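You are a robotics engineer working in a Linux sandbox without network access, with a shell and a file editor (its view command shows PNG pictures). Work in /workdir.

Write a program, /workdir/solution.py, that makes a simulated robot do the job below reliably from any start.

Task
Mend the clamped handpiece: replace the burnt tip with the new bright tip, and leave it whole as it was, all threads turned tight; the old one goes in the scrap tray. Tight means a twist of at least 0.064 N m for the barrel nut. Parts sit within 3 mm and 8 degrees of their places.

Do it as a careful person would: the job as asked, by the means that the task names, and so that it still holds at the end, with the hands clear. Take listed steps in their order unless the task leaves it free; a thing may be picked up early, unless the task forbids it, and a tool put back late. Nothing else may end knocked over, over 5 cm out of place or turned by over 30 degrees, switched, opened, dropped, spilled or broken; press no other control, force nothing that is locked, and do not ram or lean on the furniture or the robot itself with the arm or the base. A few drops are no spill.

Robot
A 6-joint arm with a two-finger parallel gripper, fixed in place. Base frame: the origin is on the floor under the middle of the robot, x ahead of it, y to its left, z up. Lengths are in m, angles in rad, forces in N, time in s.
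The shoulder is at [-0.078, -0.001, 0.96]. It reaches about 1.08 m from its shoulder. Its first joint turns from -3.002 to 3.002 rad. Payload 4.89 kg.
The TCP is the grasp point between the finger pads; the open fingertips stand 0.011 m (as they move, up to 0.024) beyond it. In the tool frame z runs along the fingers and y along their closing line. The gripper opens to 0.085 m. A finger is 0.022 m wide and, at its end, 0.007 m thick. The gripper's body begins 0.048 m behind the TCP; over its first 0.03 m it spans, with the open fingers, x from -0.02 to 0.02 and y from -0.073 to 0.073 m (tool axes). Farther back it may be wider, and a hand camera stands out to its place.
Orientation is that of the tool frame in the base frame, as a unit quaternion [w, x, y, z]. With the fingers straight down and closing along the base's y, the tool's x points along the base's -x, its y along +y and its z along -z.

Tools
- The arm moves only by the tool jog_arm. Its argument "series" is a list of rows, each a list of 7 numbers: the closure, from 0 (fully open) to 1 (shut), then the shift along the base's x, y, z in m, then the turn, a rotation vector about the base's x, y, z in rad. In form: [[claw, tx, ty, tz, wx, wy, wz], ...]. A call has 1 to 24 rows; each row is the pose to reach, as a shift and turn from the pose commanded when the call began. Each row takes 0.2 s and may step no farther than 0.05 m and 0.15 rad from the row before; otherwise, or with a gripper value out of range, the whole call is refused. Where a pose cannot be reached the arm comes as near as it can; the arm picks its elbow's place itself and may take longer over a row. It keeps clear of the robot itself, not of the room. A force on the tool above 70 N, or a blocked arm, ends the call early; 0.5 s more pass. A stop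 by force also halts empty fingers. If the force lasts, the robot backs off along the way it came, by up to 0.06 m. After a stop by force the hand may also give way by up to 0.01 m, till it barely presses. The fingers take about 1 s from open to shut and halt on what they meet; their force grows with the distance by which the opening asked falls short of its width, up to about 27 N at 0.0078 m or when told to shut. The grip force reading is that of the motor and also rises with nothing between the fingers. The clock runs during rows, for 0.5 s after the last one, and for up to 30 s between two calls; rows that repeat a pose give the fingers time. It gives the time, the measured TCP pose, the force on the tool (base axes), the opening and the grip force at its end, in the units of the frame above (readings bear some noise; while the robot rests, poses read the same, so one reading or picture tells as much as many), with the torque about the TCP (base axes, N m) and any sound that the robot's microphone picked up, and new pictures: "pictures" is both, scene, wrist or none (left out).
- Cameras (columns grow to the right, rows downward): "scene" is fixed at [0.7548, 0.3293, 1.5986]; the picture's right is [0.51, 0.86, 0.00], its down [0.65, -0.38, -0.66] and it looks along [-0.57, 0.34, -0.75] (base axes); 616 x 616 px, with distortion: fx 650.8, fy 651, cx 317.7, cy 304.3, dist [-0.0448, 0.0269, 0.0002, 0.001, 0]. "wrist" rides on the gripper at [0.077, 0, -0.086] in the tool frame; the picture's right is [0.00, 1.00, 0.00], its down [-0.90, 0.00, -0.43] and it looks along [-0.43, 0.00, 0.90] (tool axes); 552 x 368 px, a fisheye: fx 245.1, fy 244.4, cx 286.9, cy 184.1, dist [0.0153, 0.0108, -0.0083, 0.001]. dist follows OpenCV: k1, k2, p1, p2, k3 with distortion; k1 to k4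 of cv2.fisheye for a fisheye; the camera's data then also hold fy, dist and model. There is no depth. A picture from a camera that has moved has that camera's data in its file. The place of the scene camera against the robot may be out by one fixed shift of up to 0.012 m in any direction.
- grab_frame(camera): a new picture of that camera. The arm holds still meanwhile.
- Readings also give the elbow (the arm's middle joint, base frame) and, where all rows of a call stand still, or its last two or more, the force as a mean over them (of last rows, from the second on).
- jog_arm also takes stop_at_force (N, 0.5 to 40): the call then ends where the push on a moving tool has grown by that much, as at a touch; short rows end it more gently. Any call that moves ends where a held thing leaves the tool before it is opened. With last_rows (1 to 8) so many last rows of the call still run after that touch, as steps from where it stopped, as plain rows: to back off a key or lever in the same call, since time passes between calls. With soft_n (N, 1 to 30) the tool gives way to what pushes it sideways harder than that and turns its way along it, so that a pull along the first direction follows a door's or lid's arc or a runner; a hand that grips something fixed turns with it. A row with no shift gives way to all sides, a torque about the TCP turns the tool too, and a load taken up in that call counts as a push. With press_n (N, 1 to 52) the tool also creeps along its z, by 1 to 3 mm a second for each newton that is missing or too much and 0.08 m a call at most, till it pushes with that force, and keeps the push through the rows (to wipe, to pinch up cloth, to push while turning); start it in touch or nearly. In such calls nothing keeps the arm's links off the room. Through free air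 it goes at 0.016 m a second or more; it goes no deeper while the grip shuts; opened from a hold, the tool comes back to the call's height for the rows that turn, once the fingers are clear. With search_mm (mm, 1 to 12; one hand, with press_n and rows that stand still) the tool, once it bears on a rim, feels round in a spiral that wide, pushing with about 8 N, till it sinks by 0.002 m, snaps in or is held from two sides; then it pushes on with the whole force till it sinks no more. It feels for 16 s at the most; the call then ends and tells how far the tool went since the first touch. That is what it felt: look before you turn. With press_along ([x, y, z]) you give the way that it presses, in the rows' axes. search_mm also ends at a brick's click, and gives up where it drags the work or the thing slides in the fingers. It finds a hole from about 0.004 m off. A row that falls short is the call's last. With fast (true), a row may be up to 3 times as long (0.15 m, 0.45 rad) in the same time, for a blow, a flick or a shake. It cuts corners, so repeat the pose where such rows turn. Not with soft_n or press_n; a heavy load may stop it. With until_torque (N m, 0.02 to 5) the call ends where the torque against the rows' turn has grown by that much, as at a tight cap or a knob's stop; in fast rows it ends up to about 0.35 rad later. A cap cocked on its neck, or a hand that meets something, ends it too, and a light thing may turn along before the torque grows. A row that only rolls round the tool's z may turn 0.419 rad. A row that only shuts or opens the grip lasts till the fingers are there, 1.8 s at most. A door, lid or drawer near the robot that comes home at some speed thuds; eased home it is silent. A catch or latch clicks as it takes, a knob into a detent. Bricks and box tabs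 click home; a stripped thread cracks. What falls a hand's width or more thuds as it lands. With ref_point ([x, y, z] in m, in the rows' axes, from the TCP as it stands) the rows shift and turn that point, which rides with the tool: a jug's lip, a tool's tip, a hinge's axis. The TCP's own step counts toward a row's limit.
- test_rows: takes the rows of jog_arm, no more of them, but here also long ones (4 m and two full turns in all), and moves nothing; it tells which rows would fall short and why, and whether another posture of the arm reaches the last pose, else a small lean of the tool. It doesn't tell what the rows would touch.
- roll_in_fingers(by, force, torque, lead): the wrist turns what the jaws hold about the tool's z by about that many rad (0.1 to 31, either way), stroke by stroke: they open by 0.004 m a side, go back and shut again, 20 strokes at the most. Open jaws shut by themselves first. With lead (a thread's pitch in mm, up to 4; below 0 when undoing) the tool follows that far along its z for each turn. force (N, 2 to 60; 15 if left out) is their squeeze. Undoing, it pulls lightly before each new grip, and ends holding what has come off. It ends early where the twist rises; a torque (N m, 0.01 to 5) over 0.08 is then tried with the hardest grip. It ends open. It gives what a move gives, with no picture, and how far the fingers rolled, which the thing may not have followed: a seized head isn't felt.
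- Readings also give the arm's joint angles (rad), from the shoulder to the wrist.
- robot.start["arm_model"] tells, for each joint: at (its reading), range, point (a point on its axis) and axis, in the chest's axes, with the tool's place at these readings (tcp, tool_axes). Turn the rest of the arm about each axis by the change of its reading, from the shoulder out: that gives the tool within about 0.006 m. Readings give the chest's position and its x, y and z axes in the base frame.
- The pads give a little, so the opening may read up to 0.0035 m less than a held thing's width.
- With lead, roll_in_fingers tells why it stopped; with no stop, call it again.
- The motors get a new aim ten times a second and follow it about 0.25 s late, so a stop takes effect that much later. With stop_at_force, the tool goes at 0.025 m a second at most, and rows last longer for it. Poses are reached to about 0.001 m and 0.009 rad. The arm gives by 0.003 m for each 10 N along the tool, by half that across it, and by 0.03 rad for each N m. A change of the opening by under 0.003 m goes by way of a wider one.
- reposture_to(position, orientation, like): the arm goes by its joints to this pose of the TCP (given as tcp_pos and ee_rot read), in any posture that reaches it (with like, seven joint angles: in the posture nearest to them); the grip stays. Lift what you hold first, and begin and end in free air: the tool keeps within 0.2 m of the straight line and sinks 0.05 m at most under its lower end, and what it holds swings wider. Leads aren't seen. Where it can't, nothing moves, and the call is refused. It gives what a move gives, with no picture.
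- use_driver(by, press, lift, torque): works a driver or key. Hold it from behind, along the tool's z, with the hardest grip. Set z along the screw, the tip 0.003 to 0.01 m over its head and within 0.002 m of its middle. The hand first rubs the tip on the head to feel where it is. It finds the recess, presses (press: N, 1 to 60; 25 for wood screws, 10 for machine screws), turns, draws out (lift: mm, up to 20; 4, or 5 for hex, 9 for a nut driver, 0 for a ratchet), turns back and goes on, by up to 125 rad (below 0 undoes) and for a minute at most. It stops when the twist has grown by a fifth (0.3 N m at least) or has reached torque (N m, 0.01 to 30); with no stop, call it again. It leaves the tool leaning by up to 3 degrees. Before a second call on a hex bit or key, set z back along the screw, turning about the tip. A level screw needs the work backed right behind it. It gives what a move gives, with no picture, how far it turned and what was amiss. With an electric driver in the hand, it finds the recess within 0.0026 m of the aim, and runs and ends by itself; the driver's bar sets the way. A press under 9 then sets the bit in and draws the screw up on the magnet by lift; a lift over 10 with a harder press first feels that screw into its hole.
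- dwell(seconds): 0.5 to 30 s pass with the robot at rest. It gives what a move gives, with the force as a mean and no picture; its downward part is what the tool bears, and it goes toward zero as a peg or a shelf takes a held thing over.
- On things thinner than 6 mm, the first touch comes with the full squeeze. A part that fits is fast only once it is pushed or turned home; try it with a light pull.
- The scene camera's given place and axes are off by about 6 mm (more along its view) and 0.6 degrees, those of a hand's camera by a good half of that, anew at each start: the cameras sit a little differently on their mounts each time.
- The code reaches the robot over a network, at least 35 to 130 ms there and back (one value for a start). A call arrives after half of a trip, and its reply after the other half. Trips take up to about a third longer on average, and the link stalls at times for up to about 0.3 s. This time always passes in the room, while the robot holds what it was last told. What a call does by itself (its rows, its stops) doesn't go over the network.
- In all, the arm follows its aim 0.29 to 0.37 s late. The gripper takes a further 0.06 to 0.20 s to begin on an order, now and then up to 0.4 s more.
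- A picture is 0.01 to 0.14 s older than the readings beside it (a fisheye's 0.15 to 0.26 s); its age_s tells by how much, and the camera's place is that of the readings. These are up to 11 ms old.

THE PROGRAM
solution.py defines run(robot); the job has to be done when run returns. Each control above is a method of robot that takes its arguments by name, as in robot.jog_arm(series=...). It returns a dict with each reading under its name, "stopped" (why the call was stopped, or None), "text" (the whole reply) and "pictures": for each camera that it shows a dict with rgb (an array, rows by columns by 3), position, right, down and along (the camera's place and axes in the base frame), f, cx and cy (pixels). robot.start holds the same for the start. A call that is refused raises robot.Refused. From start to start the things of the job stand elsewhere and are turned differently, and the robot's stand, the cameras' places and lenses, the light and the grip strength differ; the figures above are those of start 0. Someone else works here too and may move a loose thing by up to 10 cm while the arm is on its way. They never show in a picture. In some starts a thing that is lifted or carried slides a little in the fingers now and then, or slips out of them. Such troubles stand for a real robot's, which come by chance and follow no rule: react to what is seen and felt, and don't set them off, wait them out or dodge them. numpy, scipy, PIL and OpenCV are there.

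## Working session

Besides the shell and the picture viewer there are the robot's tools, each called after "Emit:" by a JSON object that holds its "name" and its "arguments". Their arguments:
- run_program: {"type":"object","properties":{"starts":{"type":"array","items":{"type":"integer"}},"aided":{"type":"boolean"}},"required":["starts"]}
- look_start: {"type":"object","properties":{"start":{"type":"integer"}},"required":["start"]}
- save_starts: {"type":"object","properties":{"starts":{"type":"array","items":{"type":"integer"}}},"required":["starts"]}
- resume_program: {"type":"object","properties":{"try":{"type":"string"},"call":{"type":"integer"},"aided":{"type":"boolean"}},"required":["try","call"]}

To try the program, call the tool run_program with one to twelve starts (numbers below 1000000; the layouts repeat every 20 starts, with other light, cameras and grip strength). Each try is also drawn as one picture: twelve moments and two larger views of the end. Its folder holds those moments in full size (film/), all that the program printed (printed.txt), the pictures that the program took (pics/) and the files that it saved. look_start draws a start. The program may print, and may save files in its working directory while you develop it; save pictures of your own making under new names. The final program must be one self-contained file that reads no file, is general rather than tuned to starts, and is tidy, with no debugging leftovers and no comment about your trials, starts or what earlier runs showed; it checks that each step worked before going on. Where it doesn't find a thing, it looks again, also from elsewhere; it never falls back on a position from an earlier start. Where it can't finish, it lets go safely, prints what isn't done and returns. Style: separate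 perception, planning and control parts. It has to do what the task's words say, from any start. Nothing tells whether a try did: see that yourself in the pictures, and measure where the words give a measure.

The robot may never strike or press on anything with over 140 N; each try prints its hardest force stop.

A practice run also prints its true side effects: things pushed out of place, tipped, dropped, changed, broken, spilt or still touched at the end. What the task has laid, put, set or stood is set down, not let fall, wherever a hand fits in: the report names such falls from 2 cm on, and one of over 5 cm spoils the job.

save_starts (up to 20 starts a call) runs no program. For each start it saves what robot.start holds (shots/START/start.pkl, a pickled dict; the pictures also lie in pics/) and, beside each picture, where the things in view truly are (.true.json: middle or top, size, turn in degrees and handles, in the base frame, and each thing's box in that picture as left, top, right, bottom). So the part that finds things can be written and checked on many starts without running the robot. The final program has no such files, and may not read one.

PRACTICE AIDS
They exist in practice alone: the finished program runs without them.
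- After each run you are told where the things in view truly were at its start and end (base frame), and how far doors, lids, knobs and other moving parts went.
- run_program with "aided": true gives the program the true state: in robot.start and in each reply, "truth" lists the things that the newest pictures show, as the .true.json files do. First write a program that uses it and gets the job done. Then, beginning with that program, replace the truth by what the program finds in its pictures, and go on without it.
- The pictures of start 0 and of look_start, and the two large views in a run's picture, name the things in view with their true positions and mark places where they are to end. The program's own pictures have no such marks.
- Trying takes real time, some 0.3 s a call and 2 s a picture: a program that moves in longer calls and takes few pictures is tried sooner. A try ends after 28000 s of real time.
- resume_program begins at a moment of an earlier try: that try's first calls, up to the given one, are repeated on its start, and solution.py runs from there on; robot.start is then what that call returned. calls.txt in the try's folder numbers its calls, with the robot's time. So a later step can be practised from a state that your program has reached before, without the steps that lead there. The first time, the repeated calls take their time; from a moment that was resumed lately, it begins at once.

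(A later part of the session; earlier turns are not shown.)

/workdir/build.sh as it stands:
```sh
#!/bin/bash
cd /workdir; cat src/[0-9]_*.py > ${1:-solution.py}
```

```bash
cd /workdir; cat src/4_job.py
```

```text
# ------------------------------------------------------------------------------------------
# The job
# ------------------------------------------------------------------------------------------
SNUG_TORQUE = 0.11              # N m; tells that the nut is close to the end of its thread
FINAL_TORQUE = 0.2              # N m; brings it against that end, well past the 0.064 asked for
THREAD_ANGLE = 2 * np.pi * THREAD_LENGTH * 1000 / THREAD_PITCH_MM
ATTEMPTS = 8


class Job:
    def __init__(self, robot):
        self.arm = Arm(robot)
        self.kinematics = self.arm.kinematics
        self.scene = View(robot.start['pictures']['scene'])
        self.place = None
        self.last_seen = {}         # for each part, the point about which to look for it
        self.undone = []

    # -- getting about -----------------------------------------------------------------------

    def withdraw(self):
        """Draw the hand back from where it worked, the way it came."""
        pose = self.arm.pose
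        self.arm.go(pose.backed(0.03), 0.004)
        self.arm.go(self.kinematics.within_reach(pose.backed(HOVER)), 0.03)

    def rise(self):
        """Take the hand up to where it passes over everything, and set it upright."""
        pose = self.arm.pose
        if pose.point[2] < self.place.safe_height - 0.012:
            self.arm.go(self.place.above(pose))
        if pose.leans:
            self.arm.go(self.place.above(Pose(pose.point, pose.yaw)))

    def go_over(self, pose, extra_height=0.0):
        """Travel at a safe height to above a pose."""
        self.rise()
        self.arm.go(self.place.above(Pose(pose.point, pose.yaw), extra_height))
        if pose.leans:
            self.arm.go(self.place.above(pose, extra_height))

    def hover_at(self, pose):
        """Travel to where the fingers point at a pose from a short way off."""
        hover = self.kinematics.within_reach(pose.backed(HOVER))
        self.go_over(hover)
        self.arm.go(hover)

    # -- looking -----------------------------------------------------------------------------

    def look_over(self, point, yaw=None, extra_height=0.0):
        """A view from above a point."""
        if yaw is None:
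            neutral = self.kinematics.neutral_yaw(point)
            yaw = neutral + np.clip(wrapped(self.arm.pose.yaw - neutral), -2, 2)
        self.go_over(Pose(point - 0.05 * heading(yaw), yaw), extra_height)
        return self.arm.look()

    def views_about(self, point):
        """Views of the bench about a point: from above it, then from all round."""
        yield self.look_over(point)
        neutral = self.kinematics.neutral_yaw(point)
        for turn in (0, -np.pi / 2, np.pi / 2):
            yield self.look_over(point + 0.08 * heading(neutral + turn), neutral + turn, 0.04)
        yield self.look_over(point - 0.08 * heading(neutral), neutral, 0.04)

    def locate(self, find, near, confirm=False):
        """What find(view, near, radius) finds about a place, or None.

        What is seen from afar is looked at from above; with confirm, only that sighting counts.
        """
        for view in self.views_about(near):
            found = find(view, near, 0.25)
            if found is not None and level_distance(found.point, view.position) > 0.06:
                found = find(self.look_over(found.point), found.point, 0.12) or (None if confirm else found)
            if found is not None:
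                return found
        return None

    def locate_tray(self, loaded=False):
        """Look for the tray, or only for one with a tip in it. Returns whether it is seen."""
        def find(view, near, radius):
            tray = find_tray(view, self.place.bench, near, radius)
            self.place.tray = tray or self.place.tray
            return tray if tray is not None and (not loaded or tray_holds_tip(view, tray)) else None

        near = self.place.tray.point if self.place.tray else self.place.axis
        return self.locate(find, near, confirm=True) is not None

    def locate_part(self, part):
        """The place of a part that is on the bench or the rack, or None."""
        return self.locate(partial(self.place.sight, part), self.last_seen[part])

    # -- survey ------------------------------------------------------------------------------

    def first_sight_of_clamp(self):
        """Find the clamp with the hand camera, where the scene camera suggests or by a sweep."""
        height = max(self.arm.pose.point[2], USUAL_BENCH_HEIGHT + 0.35)

        def clamp_below(point):
            yaw = self.kinematics.neutral_yaw(point)
            pose = Pose(at_height(point - 0.07 * heading(yaw), height), yaw)
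            self.arm.go(self.kinematics.within_reach(pose))
            view = self.arm.look()
            for patch in clamp_candidates(view, point, 0.4):
                clamp = find_screws(view, patch, 0.035, 0.15)
                if clamp is not None:
                    return clamp
            return None

        base = at_height(self.kinematics.base, USUAL_BENCH_HEIGHT + SCREW_HEIGHT)
        for fresh in (False, True):
            for point in clamp_candidates(self.arm.look_at_scene() if fresh else self.scene, base, 1.0):
                clamp = clamp_below(point)
                if clamp is not None:
                    return clamp
        seen_from_scene = self.scene.on_level(self.scene.position + self.scene.axes[:, 2], base[2])
        for turn in (0, 0.35, -0.35, 0.7, -0.7, 1.05, -1.05):
            clamp = clamp_below(base + 0.65 * heading(bearing(seen_from_scene - base) + turn))
            if clamp is not None:
                return clamp
        raise Unfinished('the clamp is not to be seen')

    def survey(self):
        """Measure the hand camera's mount and the handpiece's place, and map the bench."""
        clamp = self.first_sight_of_clamp()
        neutral = self.kinematics.neutral_yaw(clamp.point)
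        square = neutral + wrapped(clamp.yaw - neutral, np.pi / 2)
        above = clamp.point + (HANDPIECE_TOP + 0.045) * UP
        views = []
        for extra_height in (0.0, 0.03, 0.06):
            for turn, tilt in ((-1, 0), (-1, 0.45), (0, 0), (1, 0.45), (1, 0)):
                point = above + extra_height * UP + tilt * (0.045 * UP - 0.09 * heading(neutral))
                pose = Pose(point, square + turn * np.pi / 2, lean_toward(neutral, tilt))
                self.arm.go(self.kinematics.within_reach(pose))
                views.append(self.arm.look())
            mount, measured, agreeing = calibrate(views, clamp)
            if agreeing >= 5:
                break
        else:
            raise Unfinished('the views of the clamp do not agree')
        self.arm.mount = mount
        self.place = place = Workplace(self.kinematics, measured, [view.remounted(mount) for view in views])
        self.last_seen = {NUT: place.axis, OLD_TIP: place.axis,
                          NEW_TIP: place.rack.point if place.rack else place.axis}

    # -- parts on the bench ------------------------------------------------------------------

    @contextmanager
    def minding_slips(self):
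        """If the held part slips away, note where, and go on after the block."""
        try:
            yield
        except Slipped as slip:
            print(f'Note: {slip}.')
            self.last_seen[self.arm.grip.part] = self.arm.pose.point
            self.arm.open(NARROW_OPENING)

    def take_hold(self, grip, pose):
        """Bring the fingers about a part and shut them on it; if it is not there, draw back."""
        arm = self.arm
        arm.open(grip.opening)
        if grip.angle == 0:
            about_it = arm.approach(pose)
        else:
            about_it = arm.approach(pose.backed(0.003)) and arm.feel_down(pose.backed(-0.005))
            arm.go(arm.pose.backed(0.001))
        if about_it and arm.close(grip):
            return True
        arm.open(grip.opening)
        self.withdraw()
        return False

    def take_up(self, part, expected):
        """Lift a loose part, once a close look shows it where it is expected. Returns whether it came."""
        place, arm = self.place, self.arm
        for _ in range(3):
            try:
                grip, pose = place.grasp(part, expected, arm.pose.yaw)
            except Unfinished:
                return False
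            arm.open(grip.opening)
            self.hover_at(pose)
            placed = place.follow(part, arm.look(), expected)
            if placed is None:
                return False
            if placed.agrees_with(expected):
                break
            expected = placed
        else:
            return False
        if not self.take_hold(grip, pose.at(pose.point + placed.along(part.waist) - expected.along(part.waist))):
            return False
        del place.loose[part]
        self.withdraw()
        return True

    def pick_up(self, part):
        """Find a loose part and lift it, held so that it can go where it belongs. Returns whether it is."""
        for _ in range(ATTEMPTS):
            placed = self.locate_part(part)
            if placed is None:
                break
            if not self.take_up(part, placed):
                self.place.note_miss(part)
            elif self.place.suits(self.arm.grip):
                return True
            else:
                self.put_aside()
        return False

    def set_down(self, pose, opening):
        """Lower the held part till it rests, which should be at about this pose, and leave it."""
        arm = self.arm
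        self.last_seen[arm.grip.part] = pose.point
        arm.go(pose.backed(0.06))
        arm.move(pose.backed(0.008), 0.004, stop_at_force=4)
        if not arm.feel_down(pose.backed(-0.015)):
            raise Unfinished(f'the {arm.grip.part.name} found nothing to rest on')
        arm.release(opening)
        self.withdraw()

    def put_aside(self):
        """Set the held part down on a bare spot of the bench."""
        grip = self.arm.grip
        for spot in self.place.free_spots():
            pose = self.place.bench_pose(grip, spot, self.arm.pose.yaw)
            if is_bare(self.look_over(spot, pose.yaw), spot, 0.02):
                self.hover_at(pose)
                self.set_down(pose, grip.opening)
                return
        raise Unfinished(f'there is no bare spot for the {grip.part.name}')

    def lay_in_tray(self):
        """Lay the held tip in the tray, once two looks in a row show the tray at one place."""
        place, arm = self.place, self.arm
        earlier = None
        for _ in range(ATTEMPTS):
            if not self.locate_tray():
                raise Unfinished('the scrap tray is not to be seen')
            pose = place.tray_pose(arm.grip, arm.pose.yaw)
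            self.hover_at(pose)
            other = follow_tray(arm.look(), place.tray) or earlier
            if other is not None and level_distance(other.point, place.tray.point) < 0.005:
                self.set_down(pose, NARROW_OPENING)
                return
            earlier = place.tray
        raise Unfinished('the scrap tray does not stay in place')

    # -- parts on the handpiece --------------------------------------------------------------

    def grip_on_axis(self, part, depth=0.0):
        """Take hold of a part on its seat, or so deep below. Returns whether it is there."""
        pose = self.place.on_axis(part.seat - depth + part.hang)
        self.go_over(pose)
        return self.take_hold(Grip(part), pose)

    def lift_off_axis(self):
        """Draw the held part up off the handpiece without prying. Returns whether it came."""
        top = Pose(at_height(self.place.axis, self.place.safe_height), self.arm.pose.yaw)
        for height in np.arange(self.arm.pose.point[2], top.point[2] - 0.012, 0.025):
            stage = top.at(at_height(top.point, min(top.point[2], height + 0.025)))
            if not self.arm.move(stage, 0.003, stop_at_force=12):
                return False
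        return True

    def thread_on(self):
        """Pass the held part down the handpiece to its seat and leave it there. Returns whether it went."""
        arm, grip = self.arm, self.arm.grip
        seated = self.place.seat_pose(grip)
        depth = grip.part.post_top - grip.part.seat
        self.go_over(seated)
        for radius_mm in (4, 4, 6):
            arm.settle(self.place.above(seated))
            arm.approach(seated.raised(depth + 0.008), force=4)
            sank = arm.search(radius_mm) or arm.search(radius_mm)
            down = arm.pose.point[2] < seated.point[2] + 0.8 * depth
            if sank and down and level_distance(arm.pose.point, seated.point) < grip.part.radius():
                self.last_seen[grip.part] = self.place.axis
                arm.release(grip.opening)
                self.withdraw()
                return True
            arm.go(self.place.above(arm.pose), 0.005)
        return False

    def fit(self, part):
        """Bring a loose part to its seat on the handpiece, and end with a fresh hold of it there."""
        for _ in range(ATTEMPTS):
            with self.minding_slips():
                if not self.pick_up(part):
                    raise Unfinished(f'the {part.name} could not be found and picked up')
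                if not self.thread_on():
                    self.put_aside()
                    continue
            if self.grip_on_axis(part):
                return
        raise Unfinished(f'the {part.name} does not go on the handpiece')

    def recentre(self, share):
        """Set the open fingers square about the nut again, when this share of its thread is engaged."""
        if self.arm.grip:
            self.arm.open(Grip(NUT).opening)
        self.arm.settle(self.place.on_axis(NUT.seat - np.clip(share, 0, 1) * THREAD_LENGTH + NUT.hang))

    def unscrew_nut(self):
        """Turn the nut in the fingers off its thread, and lift it off the handpiece."""
        turned, effort = 0.0, {}
        while turned < 3 * THREAD_ANGLE:
            angle, stopped = self.arm.roll(-31, **effort)
            turned += max(angle, 5.0)
            if self.arm.grip and self.lift_off_axis():
                return
            if stopped or turned > 1.3 * THREAD_ANGLE:
                effort = {'force': 40, 'torque': 0.3}
            self.recentre(1 - turned / THREAD_ANGLE)
        raise Unfinished('the barrel nut does not come off')

    def run_nut_down(self):
        """Turn the nut from the start of its thread. Returns whether it came snug at the end of it."""
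        turned = 0.0
        for _ in range(2 * ATTEMPTS):
            angle, stopped = self.arm.roll(31, torque=SNUG_TORQUE)
            turned += angle
            if 'rose to the torque' in stopped:
                return turned > 0.8 * THREAD_ANGLE
            if turned > 3 * THREAD_ANGLE:
                break
            self.recentre(turned / THREAD_ANGLE)
        return False

    def tighten_nut(self):
        """Screw the nut down and tight. Returns whether it is."""
        if not self.run_nut_down():
            return False
        for _ in range(3):          # the knurl's own twist on the fingers can end one turn early
            self.arm.roll(1.0, torque=FINAL_TORQUE)
        return True

    # -- the steps ---------------------------------------------------------------------------

    def take_nut_off(self):
        for attempt in range(ATTEMPTS):
            if not self.grip_on_axis(NUT, 0.0 if attempt else THREAD_LENGTH):
                break
            with self.minding_slips():
                self.unscrew_nut()
                self.put_aside()
                break
        if self.locate_part(NUT) is None:
            raise Unfinished('the barrel nut is not to be seen on the bench')

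    def scrap_old_tip(self):
        for _ in range(ATTEMPTS):
            with self.minding_slips():
                if self.grip_on_axis(OLD_TIP):
                    if not self.lift_off_axis():
                        raise Unfinished('the burnt tip does not come off the heater')
                elif not self.pick_up(OLD_TIP):
                    self.undone.append('bringing the burnt tip, which got lost, to the tray')
                    return
                self.lay_in_tray()
            if self.locate_tray(loaded=True):
                return
        raise Unfinished('the burnt tip does not get into the tray')

    def fit_new_tip(self):
        self.fit(NEW_TIP)
        if not self.arm.feel_down(self.arm.pose.raised(-0.006)):
            raise Unfinished('the bright tip does not rest on its seat')
        self.arm.release(Grip(NEW_TIP).opening)
        self.withdraw()

    def put_nut_back(self):
        for last_attempt in (False, False, True):
            self.fit(NUT)
            tight = self.tighten_nut()
            self.arm.open(Grip(NUT).opening)
            self.withdraw()
            if tight:
                return
            if not last_attempt:
                self.take_nut_off()
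        raise Unfinished('the barrel nut does not turn tight')

    def stand_clear(self):
        """Let go of what is held where it rests, and take the hand up out of the way."""
        arm = self.arm
        with self.minding_slips():
            on_handpiece = (level_distance(arm.pose.point, self.place.axis) < 0.03
                            and arm.pose.point[2] < self.place.safe_height - 0.03)
            if arm.grip and not on_handpiece:
                self.put_aside()
            if arm.grip:
                arm.release(arm.grip.opening)
        self.rise()


def run(robot):
    job = Job(robot)
    steps = [('finding the handpiece', job.survey),
             ('taking the barrel nut off', job.take_nut_off),
             ('scrapping the burnt tip', job.scrap_old_tip),
             ('fitting the bright tip', job.fit_new_tip),
             ('screwing the barrel nut tight', job.put_nut_back)]
    troubles = (Unfinished, Slipped, robot.Refused)
    for index, (_, step) in enumerate(steps):
        try:
            step()
        except troubles as trouble:
            print(f'Stopped: {trouble}.')
            job.undone += [name for name, _ in steps[index:]]
            break
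    try:
        if job.place is not None:
            job.stand_clear()
    except troubles as trouble:
        job.undone.append(f'taking the hand clear ({trouble})')
    if job.undone:
        print(f"Not done: {'; '.join(job.undone)}.")
    else:
        print('Done: the bright tip is fitted, the nut is tight and the burnt tip is in the tray.')
```

```bash
cd /workdir; cat src/1_perception.py
```

```text
# ------------------------------------------------------------------------------------------
# Perception
# ------------------------------------------------------------------------------------------
@dataclass
class Placed:
    """Where a thing is: a point of it, and the heading of its long side.

    Of a round part, the point is the middle of its foot, and its top is tipped by tilt away
    from that heading.
    """
    point: np.ndarray
    yaw: float = 0.0
    tilt: float = 0.0

    def along(self, distance):
        """The point of a round part's axis at a distance from its foot."""
        axis = np.cos(self.tilt) * UP - np.sin(self.tilt) * heading(self.yaw)
        return self.point + np.multiply.outer(distance, axis)

    def agrees_with(self, other):
        """Whether two sightings of a round part have both of its ends at about the same places."""
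        ends = np.array([0.0, 0.04])
        return np.linalg.norm(self.along(ends) - other.along(ends), axis=1).max() < 0.007


class View:
    """A picture, with its camera's pose and lens.

    mount corrects the camera's pose: a shift and a rotation vector, in the camera's axes.
    blind_row is the first row of the picture in which the robot's own fingers may show.
    """

    def __init__(self, picture, mount=np.zeros(6), blind_row=np.inf):
        self.picture = picture
        self.blind_row = blind_row
        self.rgb = np.asarray(picture['rgb'], np.float32)
        given = np.column_stack([picture['right'], picture['down'], picture['along']])
        given = Rotation.from_matrix(given)
        self.position = np.asarray(picture['position'], float) + given.apply(mount[:3])
        self.axes = (given * Rotation.from_rotvec(mount[3:])).as_matrix()

    def remounted(self, mount):
        return View(self.picture, mount, self.blind_row)

    def project(self, points, mount=None):
        """Pixel (column, row) of each point; NaN for points that the lens does not take in."""
        local = (np.asarray(points, float) - self.position) @ self.axes
        if mount is not None:
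            local = (local - mount[:3]) @ Rotation.from_rotvec(mount[3:]).as_matrix()
        x, y, z = np.moveaxis(local, -1, 0)
        lens = self.picture
        k = lens['dist']
        off_axis = np.arctan2(np.hypot(x, y), z)
        if lens['model'] == 'fisheye':
            t = off_axis ** 2
            gain = off_axis * (1 + t * (k[0] + t * (k[1] + t * (k[2] + t * k[3]))))
            gain = np.where(off_axis < 1.05, gain / np.maximum(np.hypot(x, y), 1e-9), np.nan)
            u, v = x * gain, y * gain
        else:
            depth = np.where(off_axis < 0.8, z, np.nan)
            a, b = x / depth, y / depth
            t = a * a + b * b
            gain = 1 + t * (k[0] + t * (k[1] + t * k[4]))
            u = a * gain + 2 * k[2] * a * b + k[3] * (t + 2 * a * a)
            v = b * gain + 2 * k[3] * a * b + k[2] * (t + 2 * b * b)
        return np.stack([lens['f'] * u + lens['cx'], lens['fy'] * v + lens['cy']], -1)

    def colours(self, points):
        """The colour seen at each point of a 2-D array of points, and whether it is in view."""
        pixels = np.nan_to_num(self.project(points), nan=-10.0).astype(np.float32)
        columns, rows = pixels[..., 0], pixels[..., 1]
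        height, width = self.rgb.shape[:2]
        seen = (columns > 1) & (columns < width - 2) & (rows > 1)
        seen &= rows < min(height - 2, self.blind_row)
        rgb = cv2.remap(self.rgb, columns, rows, cv2.INTER_LINEAR, borderMode=cv2.BORDER_REPLICATE)
        return rgb, seen

    def on_level(self, point, z):
        """Where the line of sight through a point meets the level z."""
        ray = point - self.position
        return self.position + ray * (z - self.position[2]) / ray[2]


class Plan:
    """A view redrawn as a map of the level through its centre."""

    def __init__(self, view, centre, radius, cell):
        self.view = view
        self.cell = cell
        steps = np.arange(-round(radius / cell), round(radius / cell) + 1) * cell
        x, y = np.meshgrid(centre[0] + steps, centre[1] + steps)
        self.points = np.stack([x, y, np.full_like(x, centre[2])], -1)
        self.rgb, self.seen = view.colours(self.points)
        self.range = np.hypot(x - centre[0], y - centre[1])

    def filled(self, image):
        """The image, with its median in the places that are out of view."""
        usual = np.median(image[self.seen]) if self.seen.any() else 0.0
        return np.where(self.seen, image, usual).astype(np.float32)

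    def best(self, score):
        """The highest score, and the point that has it."""
        index = np.unravel_index(np.argmax(score), score.shape)
        return float(score[index]), self.points[index]

    def hidden_by(self, centres, radii):
        """The cells that a chain of balls hides from the camera."""
        eye, corner = self.view.position, self.points[0, 0]
        mask = np.zeros(self.seen.shape, np.uint8)
        for centre, radius in zip(centres, radii):
            gain = (eye[2] - corner[2]) / max(eye[2] - centre[2], 0.01)
            x, y, _ = np.rint(16 * (eye + gain * (centre - eye) - corner) / self.cell)
            cv2.circle(mask, (int(x), int(y)), round(16 * gain * radius / self.cell), 1, -1, shift=4)
        return mask > 0

    def inside(self, oblong, size, margin):
        """The cells within an oblong that is widened by a margin."""
        offsets = self.points - oblong.point
        return ((np.abs(offsets @ heading(oblong.yaw)) < size[0] / 2 + margin)
                & (np.abs(offsets @ heading(oblong.yaw + np.pi / 2)) < size[1] / 2 + margin))


def lightness(rgb):
    return np.log(rgb.mean(-1) + 10)


def greenness(rgb):
    red, green, blue = np.moveaxis(rgb, -1, 0)
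    return np.minimum(green - red, 3 * (green - blue) + 8) / (green + 15)


def redness(rgb):
    red, green, blue = np.moveaxis(rgb, -1, 0)
    return np.clip((red - np.maximum(green, blue)) / 100, 0, 1)


def ring_mean(image, cell, inner, outer):
    """For each cell of a map, the mean over the ring between two radii about it."""
    steps = np.arange(-np.ceil(outer / cell), np.ceil(outer / cell) + 1) * cell
    distance = np.hypot(*np.meshgrid(steps, steps))
    ring = ((distance >= inner) & (distance < outer)).astype(np.float32)
    return cv2.filter2D(image.astype(np.float32), -1, ring / ring.sum())


def local_median(tone, cell):
    """For each cell of a map of log tones, the median over the few centimetres about it."""
    levels = np.uint8(np.clip(128.5 + 50 * tone, 0, 255))
    return (cv2.medianBlur(levels, 2 * round(0.024 / cell) + 1) - 128.0) / 50


def clamp_candidates(view, centre, radius):
    """Places of the dark green patches that are about the clamp's size, likeliest first."""
    plan = Plan(view, centre, radius, 0.003)
    smooth = cv2.GaussianBlur(plan.rgb, (0, 0), 0.8)
    green = plan.seen & (greenness(smooth) > 0.15) & (smooth[..., 1] < 130)
    score = ring_mean(green, plan.cell, 0, 0.04) - 2 * ring_mean(green, plan.cell, 0.06, 0.09)
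    beside_tray = ring_mean(plan.seen & (redness(smooth) > 0.5), plan.cell, 0, 0.25) > 0.008
    score = np.where(score > 0.1, score + beside_tray, 0)
    found = []
    while len(found) < 4:
        value, point = plan.best(score)
        if value <= 0:
            break
        found.append(point)
        score[np.linalg.norm(plan.points - point, axis=-1) < 0.1] = 0
    return found


def screw_points(clamp, spacing=SCREW_SPACING):
    corners = clamp.yaw + np.pi / 4 + np.arange(4) * np.pi / 2
    return np.array([clamp.point + heading(a) * spacing / np.sqrt(2) for a in corners])


def find_screws(view, near, radius, size_doubt):
    """The clamp's square of bright screws on green, placed at the depth that its size tells."""
    plan = Plan(view, near, radius + 0.06, 0.001)
    light = plan.filled(lightness(plan.rgb))
    spots = cv2.GaussianBlur(light, (0, 0), 1.3) - cv2.GaussianBlur(light, (0, 0), 4.0)
    spots *= np.clip(2 * ring_mean(greenness(plan.rgb) > 0.1, plan.cell, 0.004, 0.007), 0, 1)
    middle = (slice(60, -60), slice(60, -60))
    best = (0.0, None, None)
    for spacing in SCREW_SPACING * (1 + np.arange(-size_doubt, size_doubt + 0.001, 0.025)):
        for yaw in np.radians(np.arange(0, 90, 2)):
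            offsets = np.rint(screw_points(Placed(np.zeros(3), yaw), spacing) / plan.cell).astype(int)
            corners = np.sort([np.roll(spots, (-dy, -dx), (0, 1))[middle] for dx, dy, _ in offsets], axis=0)
            score = corners[1] + 0.5 * corners[0] + 0.25 * (corners[2] + corners[3])
            index = np.unravel_index(np.argmax(score), score.shape)
            if score[index] > best[0] and corners[1][index] > 0.06:
                best = (score[index], Placed(plan.points[middle][index], yaw), spacing)
    _, square, spacing = best
    if square is None:
        return None
    marks = {n: spot_pixel(view, point) for n, point in enumerate(screw_points(square, spacing))}
    marks = {n: pixel for n, pixel in marks.items() if pixel is not None}
    if len(marks) < 3:
        return None

    def misses(x):
        pixels = view.project(screw_points(Placed(x[:3], x[3])))
        return np.concatenate([pixels[n] - pixel for n, pixel in marks.items()])

    fit = least_squares(misses, [*square.point, square.yaw], x_scale=[0.001, 0.001, 0.005, 0.02])
    return Placed(fit.x[:3], fit.x[3]) if np.abs(fit.fun).max() < 1.0 else None


def spot_pixel(view, point):
    """The exact pixel of a small bright spot at about this point, or None."""
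    plan = Plan(view, point, 0.009, 0.0003)
    grey = plan.rgb.mean(-1)
    if not plan.seen.all():
        return None
    _, middle = plan.best(np.where(plan.range < 0.004, cv2.GaussianBlur(grey, (0, 0), 4), 0))
    for _ in range(4):
        distance = np.linalg.norm(plan.points - middle, axis=-1)
        around, brightest = np.percentile(grey[(distance > 0.0042) & (distance < 0.0055)], [70, 95])
        peak = grey[distance < 0.002].max()
        if peak < 1.35 * around or peak < 1.2 * brightest:
            return None
        weight = np.clip((grey - around) / (peak - around) - 0.2, 0, 0.4) * (distance < 0.0042)
        middle = np.tensordot(weight, plan.points, 2) / weight.sum()
    return view.project(middle)


def calibrate(views, clamp):
    """Fit the hand camera's mount and the clamp's place to the screws seen in several views.

    The views carry no correction. Returns the mount, the clamp and the number of views that agree.
    """
    sightings = []
    for view in views:
        seen = find_screws(view, clamp.point, 0.02, 0.05)
        if seen is None:
            continue
        seen.yaw = clamp.yaw + wrapped(seen.yaw - clamp.yaw, np.pi / 2)
        marks = {n: spot_pixel(view, point) for n, point in enumerate(screw_points(seen))}
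        sightings.append((view, {n: pixel for n, pixel in marks.items() if pixel is not None}))
    doubt = np.array([0.004] * 3 + [0.007] * 3)

    def view_misses(x):
        screws = screw_points(Placed(x[6:9], x[9]))
        return [(view.project(screws[list(marks)], x[:6]) - list(marks.values())).ravel()
                for view, marks in sightings]

    fit = least_squares(lambda x: np.concatenate([*view_misses(x), 0.2 * x[:6] / doubt]),
                        [0] * 6 + [*clamp.point, clamp.yaw], loss='soft_l1', f_scale=0.3, x_scale=0.001)
    agreeing = sum(np.sqrt(np.mean(miss ** 2)) < 0.6 for miss in view_misses(fit.x))
    return fit.x[:6], Placed(fit.x[6:9], fit.x[9]), agreeing


def find_oblong(view, near, radius, size, feature, contrast):
    """A level oblong of this size that stands out by the feature on all of its sides, or None."""
    plan = Plan(view, near, radius + size[0] / 2 + 0.012, 0.002)
    image = plan.filled(feature(plan.rgb))
    middle = image.shape[0] // 2
    length, width = size
    best = (contrast, None)
    for degrees in range(0, 180, 5):
        turned = cv2.warpAffine(image, cv2.getRotationMatrix2D((middle, middle), degrees, 1), image.shape)

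        def patch(along, across, extent):
            cells = [2 * int(e / plan.cell / 2) + 1 for e in extent]
            return np.roll(cv2.blur(turned, cells), (-round(across / plan.cell), -round(along / plan.cell)), (0, 1))

        inner = np.min([patch(k * length / 3, 0, (length / 3 - 0.004, width - 0.005)) for k in (-1, 0, 1)], axis=0)
        outer = np.sort([patch(k * (length / 2 + 0.004), 0, (0.006, width)) for k in (-1, 1)]
                        + [patch(0, k * (width / 2 + 0.005), (length, 0.006)) for k in (-1, 1)], axis=0)
        value, point = plan.best(np.where(plan.range <= radius, inner - 0.7 * outer[3] - 0.3 * outer[2], 0))
        if value > best[0]:
            yaw = np.radians(degrees)
            best = (value, Placed(near + Rotation.from_rotvec(yaw * UP).apply(point - near), yaw))
    return best[1] and fit_outline(view, best[1], size, feature, contrast)


def fit_outline(view, guess, size, feature, contrast):
    """Shift and turn an oblong till its edges lie on the picture's; None unless three sides do."""
    share = np.linspace(-0.4, 0.4, 24)
    edge = np.concatenate([np.column_stack([np.full(24, s / 2), share]) for s in (1, -1)]
                          + [np.column_stack([share, np.full(24, s / 2)]) for s in (1, -1)]) * size
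    outward = np.repeat([[1, 0], [-1, 0], [0, 1], [0, -1]], 24, axis=0)
    depths = np.linspace(-0.003, 0.003, 12)
    local = edge + depths[:, None, None] * outward
    weights = -np.sin(depths / 0.0035 * np.pi)
    weights /= weights[weights > 0].sum()

    def placed(x):
        return Placed(guess.point + [x[0] * 0.001, x[1] * 0.001, 0], guess.yaw + x[2] * 0.03)

    def steps(x):
        oblong = placed(x)
        axes = np.array([heading(oblong.yaw), heading(oblong.yaw + np.pi / 2)])
        rgb, seen = view.colours(oblong.point + local @ axes)
        return weights @ feature(rgb), seen.all(0)

    usable = steps(np.zeros(3))[1]
    fit = minimize(lambda x: -(steps(x)[0] * usable).sum(), np.zeros(3), method='Nelder-Mead',
                   options={'initial_simplex': np.vstack([np.zeros(3), np.eye(3)]), 'xatol': 0.02, 'fatol': 1})
    sharp = (steps(fit.x)[0] > contrast / 2) & usable
    return placed(fit.x) if np.sum(sharp.reshape(4, -1).mean(1) > 0.4) >= 3 else None


def find_tray(view, bench, near, radius):
    return find_oblong(view, at_height(near, bench + TRAY_HEIGHT), radius, TRAY_SIZE, redness, 0.3)


def follow_tray(view, tray):
    """The tray measured anew close to where it was, or None if it is no longer there."""
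    return fit_outline(view, tray, TRAY_SIZE, redness, 0.3)


def find_rack(view, bench, near, radius):
    return find_oblong(view, at_height(near, bench + RACK_HEIGHT), radius, RACK_SIZE, lightness, 0.4)


def follow_rack(view, rack):
    """The rack measured anew close to where it was, or None if it is no longer there."""
    return fit_outline(view, rack, RACK_SIZE, lightness, 0.4)


def peg_feet(rack):
    return [rack.point + end * PEG_OFFSET * heading(rack.yaw) for end in (1, -1)]


def peg_shade(view, foot):
    """How much of the bright plate the thing on a peg darkens, as a width."""
    across = heading(bearing(foot - view.position) + np.pi / 2)
    offsets = np.linspace(-0.008, 0.008, 33)
    points = foot + np.linspace(0.002, 0.009, 6)[:, None, None] * UP + offsets[:, None] * across
    profile = view.colours(points)[0].mean((0, 2))
    plate = np.median(profile[np.abs(offsets) > 0.0055])
    return float(np.clip(1 - profile / plate, 0, 1).mean() * np.ptp(offsets))


def find_loaded_rack(view, bench, near, radius):
    """The rack if a tip stands on it, headed toward that tip's peg; else None."""
    rack = find_rack(view, bench, near, radius)
    if rack is None:
        return None
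    front, back = (peg_shade(view, foot) for foot in peg_feet(rack))
    if max(front, back) < 0.0018 or abs(front - back) < 0.0007:
        return None
    return Placed(rack.point, rack.yaw + (np.pi if back > front else 0))


def tray_holds_tip(view, tray):
    """Whether the tray shows a patch that is darker than its floor but, unlike a shadow, less red."""
    plan = Plan(view, tray.point, TRAY_SIZE[0], 0.0005)
    inside = plan.inside(tray, TRAY_SIZE, -0.003) & plan.seen
    red, green, _ = np.moveaxis(plan.rgb + 10, -1, 0)
    dark = red < 0.72 * np.median(red[inside])
    dull = green / red > np.median((green / red)[inside]) + 0.09
    return largest_patch(inside & dark & dull).sum() * plan.cell ** 2 > np.pi * OLD_TIP.radius() ** 2


def find_standing_nut(view, bench_map, near, radius):
    """The nut where it stands upright on the bench, found by its two bright rings; or None."""
    def ring_contrast(centre, reach, cell, inner, outer):
        plan = Plan(view, centre, reach + 0.015, cell)
        light = plan.filled(lightness(plan.rgb))
        ring = ring_mean(light, cell, inner, outer)
        rest = [ring_mean(light, cell, 0, inner - 0.001), ring_mean(light, cell, outer + 0.0008, outer + 0.0025)]
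        return plan, np.where((plan.range <= reach) & bench_map.was_bare(plan), ring - np.maximum(*rest), 0)

    def score(foot, reach, cell):
        plan, top = ring_contrast(foot + NUT.length * UP, reach, cell, 0.0026, NUT.radius(NUT.length))
        _, collar = ring_contrast(foot + NUT_COLLAR * UP, reach, cell, 0.0055, NUT.radius())
        value, point = plan.best(np.minimum(top + collar, 4 * np.minimum(top, collar)))
        return value, at_height(point, bench_map.level)

    value, foot = score(at_height(near, bench_map.level), radius, 0.0008)
    value, foot = score(foot, 0.002, 0.0002) if value > 0 else (0, None)
    return Placed(foot) if value > 0.45 else None


def find_part(view, part, bench_map, near, radius, known, least_overlap=0.5):
    """The part where it stands or lies on bench that was bare before, or None.

    known(plan) gives the cells that other things are known to cover.
    """
    standing = find_standing_nut(view, bench_map, near, radius) if part is NUT else None
    if standing is not None:
        return standing
    plan = Plan(view, at_height(near, bench_map.level + part.radius(part.waist)), radius + part.length, 0.0006)
    unknown = plan.seen & ~known(plan)
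    bare = unknown & bench_map.was_bare(plan)
    if not bare.any():
        return None
    tone = cv2.GaussianBlur(np.log(plan.rgb + 10) @ np.float32(part.tone), (0, 0), 1.0)
    tone -= np.median(tone[bare])
    contrast = tone - local_median(tone * bare, plan.cell)
    best = (least_overlap, None)
    for usable, doubt in ((unknown, 0.0), (bare, 0.17)):    # whole patches, then what is on bare bench of them
        for patch in part_patches(plan, contrast, usable, part):
            if bare[patch].mean() > 0.5 and plan.range[patch].min() < radius:
                for overlap, placed in match_outlines(plan, patch, usable, part, bench_map.level):
                    best = max(best, (overlap - doubt, placed), key=lambda entry: entry[0])
    return best[1]


def part_patches(plan, contrast, usable, part):
    """The patches of about the part's size that stand out alone, each cut at two levels."""
    labels, _ = ndimage.label(usable & (contrast > 0.2))
    areas = np.bincount(labels.ravel()) * plan.cell ** 2
    for label in np.flatnonzero((areas > 2.5 * part.radius() ** 2) & (areas < 5 * part.length * part.radius())):
        patch = labels == label
        strength = np.percentile(contrast[patch], 80)
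        gap = cv2.distanceTransform(np.uint8(~patch), cv2.DIST_L2, 3) * plan.cell
        alone = np.mean(np.abs(contrast[(gap > 0.002) & (gap < 0.005)]) < 0.5 * strength)
        if label > 0 and strength > 0.33 and alone > 0.7:
            for share in (0.4, 0.2):
                yield ndimage.binary_fill_holes(patch & (contrast > share * strength))


def match_outlines(plan, patch, usable, part, level):
    """How well a patch overlaps the part, standing or lying either way round: (overlap, place)."""
    points = plan.points[patch]
    middle = points.mean(0)
    yaw = bearing(np.linalg.svd(points - middle, full_matrices=False)[2][0])
    along = np.linspace(part.radius() / 2, part.length - part.radius(part.length) / 2, 40)
    lying = at_height(middle, level + part.radius() - NUT_COLLAR * np.cos(part.lying_tilt))
    guesses = [Placed(at_height(middle, level))]
    guesses += [Placed(lying + part.length / 3 * heading(way), way, part.lying_tilt) for way in (yaw, yaw + np.pi)]
    for guess in guesses:
        for _ in range(4):
            whole = plan.hidden_by(guess.along(along), part.radius(along))
            outline = whole & usable
            if outline.any():
                guess = replace(guess, point=guess.point + middle - plan.points[outline].mean(0))
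        yield (outline & patch).sum() / ((outline | patch).sum() + 0.3 * (whole & ~usable).sum()), guess


class BenchMap:
    """What the first views show of the bench top about a point of it."""
    CELL = 0.002

    def __init__(self, views, centre, radius=0.34):
        plans = [Plan(view, centre, radius, self.CELL) for view in views]
        self.level = centre[2]
        self.plan = plans[0]
        self.points = self.plan.points
        seen = np.sum([plan.seen for plan in plans], axis=0)
        votes = np.sum([plan.seen & looks_bare(plan) for plan in plans], axis=0)
        self.bare = ndimage.binary_erosion(largest_patch(ndimage.binary_opening(2 * votes > seen, iterations=3)))
        self.cluttered = (seen > 0) & (votes == 0)
        surely_bare = largest_patch((seen > 0) & (votes == seen))
        self.room = ndimage.distance_transform_edt(np.pad(surely_bare, 1))[1:-1, 1:-1] * self.CELL

    def count_as_bare(self, oblong, size):
        """Take the bench under a loose thing as bare, since that thing may be moved."""
        self.bare |= self.plan.inside(oblong, size, 0.012) & (self.plan.range > CLAMP_RADIUS + 0.01)

    def rule_out(self, point):
        """Take it that what shows about a point was there from the start."""
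        self.bare &= np.linalg.norm((self.points - point)[..., :2], axis=-1) > 0.012

    def was_bare(self, plan):
        """The cells of a plan at whose places the bench was bare."""
        columns, rows = np.moveaxis((plan.points - self.points[0, 0])[..., :2] / self.CELL, -1, 0)
        return cv2.remap(np.uint8(self.bare), np.float32(columns), np.float32(rows), cv2.INTER_NEAREST) > 0


def is_bare(view, point, radius):
    """Whether nothing lies on the bench within a radius of a point."""
    plan = Plan(view, point, 0.12, 0.001)
    return np.mean((looks_bare(plan) & plan.seen)[plan.range < radius]) > 0.99


def largest_patch(mask):
    labels, count = ndimage.label(mask)
    return labels == 1 + np.argmax(np.bincount(labels.ravel())[1:]) if count else mask


def looks_bare(plan):
    """Where a map shows the colour that prevails near its centre, which is the bench's."""
    logs = np.log(cv2.GaussianBlur(plan.rgb, (0, 0), 0.0014 / plan.cell) + 10)
    sample = logs[plan.seen & (plan.range < 0.16)]
    if len(sample) == 0:
        return np.zeros_like(plan.seen)
    offset = logs - np.median(sample, axis=0)
    light = offset.mean(-1)
    plain = light < local_median(light, plan.cell) + 0.13
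    return plain & (np.abs(light) < 0.3) & (np.abs(offset - light[..., None]).max(-1) < 0.07)
```

```bash
cd /workdir; cat src/3_control.py; cat dbg.sh inj.sh; ls dev runs | head -150
```

```text
# ------------------------------------------------------------------------------------------
# Control
# ------------------------------------------------------------------------------------------
class Slipped(Exception):
    """The held part has left the fingers."""


class Arm:
    """The robot's motions, in terms of poses."""
    ROWS_PER_CALL = 22

    def __init__(self, robot):
        self.robot = robot
        self.reading = robot.start
        self.kinematics = Kinematics(robot.start)
        self.mount = np.zeros(6)
        self.closure = 0.0
        self.grip = None            # how the part in the fingers is held, if there is one

    @property
    def pose(self):
        w, x, y, z = self.reading['ee_rot']
        return Pose.of(self.reading['tcp_pos'], Rotation.from_quat([x, y, z, w]))

    @property
    def width(self):
        return self.reading['gripper_width']

    def jog(self, poses, **options):
        """Pass through poses in one call. Returns why it stopped early, or ''."""
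        now = self.pose
        rows = [[self.closure, *(pose.point - now.point), *(pose.rotation * now.rotation.inv()).as_rotvec()]
                for pose in poses]
        self.reading = self.robot.jog_arm(series=np.array(rows).tolist(), **options)
        stopped = self.reading['stopped'] or ''
        if self.grip and stopped:
            self.reading = self.robot.dwell(seconds=0.5)
        if self.grip and self.width < self.grip.part.least_width:
            raise Slipped(f'the {self.grip.part.name} slipped out of the fingers')
        return stopped

    def move(self, goal, step=0.045, **options):
        """Go to a pose. Returns whether the arm got through without being stopped."""
        for _ in range(40):
            path = self.kinematics.path(self.pose, goal, step)
            if self.jog(path[:self.ROWS_PER_CALL], **options):
                return False
            if len(path) <= self.ROWS_PER_CALL:
                return True
        return False

    def go(self, goal, step=0.045):
        """Go to a pose through free air."""
        if not (self.move(goal, step) or self.move(goal, 0.01, stop_at_force=10)):
            raise Unfinished('the arm is blocked')
        if np.linalg.norm(self.pose.point - goal.point) > 0.02:
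            raise Unfinished('the arm cannot reach')

    def settle(self, goal, tolerance=0.0006):
        """Correct the hand's small errors of place at a pose that it has come to."""
        for _ in range(8):
            error = goal.point - self.pose.point
            tilt = np.linalg.norm(goal.lean - self.pose.lean)
            if np.hypot(*error[:2]) < tolerance and abs(error[2]) < 0.001 and tilt < 0.01:
                return
            self.move(goal.at(goal.point - 0.2 * error), stop_at_force=10)

    def approach(self, goal, force=8):
        """Go the last stretch to a pose warily. Returns False if the hand met something."""
        if not self.move(goal, 0.005, stop_at_force=force):
            return False
        self.settle(goal)
        return True

    def feel_down(self, goal):
        """Creep down toward a pose till the hand or its load touches. Returns whether it did."""
        last_touch = np.inf
        for _ in range(4):
            if self.move(goal, 0.0005, stop_at_force=2.5):
                return False
            if last_touch - self.pose.point[2] < 0.001:
                break
            last_touch = self.pose.point[2]
        return True

    def search(self, radius_mm):
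        """Press the held part down, feeling for the seat that takes it. Returns whether it sank."""
        return 'sank' in self.jog([self.pose] * 3, press_n=5.5, search_mm=radius_mm, press_along=[0, 0, -1])

    def open(self, opening):
        self.grip = None
        self.closure = 1 - opening / FULL_OPENING
        self.jog([self.pose] * 3)

    def ease(self):
        self.open(self.width + 0.0035)

    def release(self, opening):
        """Let the part settle between the fingers, and then open them as far as asked."""
        self.ease()
        self.open(opening)

    def close(self, grip):
        """Shut the fingers if a light pinch feels the part between them. Returns whether it did."""
        self.open(0.75 * grip.thickness)
        if not 0.87 * grip.thickness < self.width < grip.thickness + 0.0025:
            return False
        self.ease()                 # fingers that have halted squeeze no harder
        self.grip, self.closure = grip, 1.0
        self.jog([self.pose] * 3)
        return True

    def roll(self, angle, force=20, **options):
        """Turn the nut along its thread. Returns the angle turned and why that ended, or ''."""
        lead = THREAD_PITCH_MM if angle > 0 else -THREAD_PITCH_MM
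        self.reading = self.robot.roll_in_fingers(by=angle, force=force, lead=lead, **options)
        self.grip = Grip(NUT) if self.width < Grip(NUT).thickness + 0.0025 else None
        self.closure = 1.0 if self.grip else 1 - self.width / FULL_OPENING
        return abs(self.reading.get('fingers rolled', 0.0)), self.reading['stopped'] or ''

    def look(self):
        """The hand camera's view, taken once the arm is at rest."""
        self.jog([self.pose] * 2)
        view = View(self.robot.grab_frame(camera='wrist')['pictures']['wrist'], self.mount)
        fingertip = self.pose.point + self.pose.rotation.apply([0.011, 0, FINGER_REACH])
        view.blind_row = view.project(fingertip)[1] - 10
        return view

    def look_at_scene(self):
        return View(self.robot.grab_frame(camera='scene')['pictures']['scene'])


#!/bin/bash
cd /workdir; ./build.sh dev/sol.py; cat dev/sol.py src/debug.py > solution.py
#!/bin/bash
cd /workdir; ./dbg.sh; cat dev/inject.py >> solution.py; echo "$1" >> solution.py; python -m py_compile solution.py
dev:
base.py
breakaway.py
cam.py
dump.py
exp_drop.py
inject.py
load.py
mont.py
replay.py
seatcheck.py
sol.py
sub.py
summ.py
t_cal.py
t_drop_view.py
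t_fall3.py
t_fallen.py
t_fallen2.py
t_plan.py
t_scene.py
t_things.py
t_tray2.py
t_tray3.py
t_tray4.py

runs:
002_start2
003_start2
004_start2
005_start2
006_start2
007_start2
008_start2
009_start2
010_start2
011_start2
012_start2
013_start2
016_start20
016_start21
016_start23
016_start24
016_start25
016_start26
016_start27
016_start28
016_start29
016_start30
017_start20
018_start20
019_start20
019_start21
020_start22
020_start23
020_start24
020_start25
021_start26
021_start27
021_start28
021_start29
021_start30
021_start31
021_start32
021_start33
021_start34
021_start35
021_start37
021_start38
022_start22
022_start23
022_start24
022_start26
022_start28
022_start31
022_start32
022_start34
023_start20
023_start21
023_start22
023_start23
023_start26
023_start27
023_start28
023_start31
023_start33
023_start34
023_start36
023_start39
024_start27
025_start20
025_start21
025_start22
025_start25
025_start26
025_start29
025_start32
025_start37
026_start20
026_start35
026_start38
027_start38
028_start38
029_start38
030_start38
031_start21
031_start25
032_start40
032_start41
032_start43
032_start44
032_start45
032_start46
032_start47
032_start48
032_start49
032_start50
032_start57
032_start58
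033_start22
033_start42
033_start44
033_start49
034_start20
034_start21
034_start23
034_start24
034_start26
034_start28
034_start31
034_start33
034_start36
034_start39
```

```bash
cd /workdir; ./build.sh; python -m py_compile solution.py && wc -l solution.py; grep -n "truth\|_hook\|open(" solution.py | grep -v "arm.open\|self.open\|def open" | head
```

```text
1538 solution.py
```

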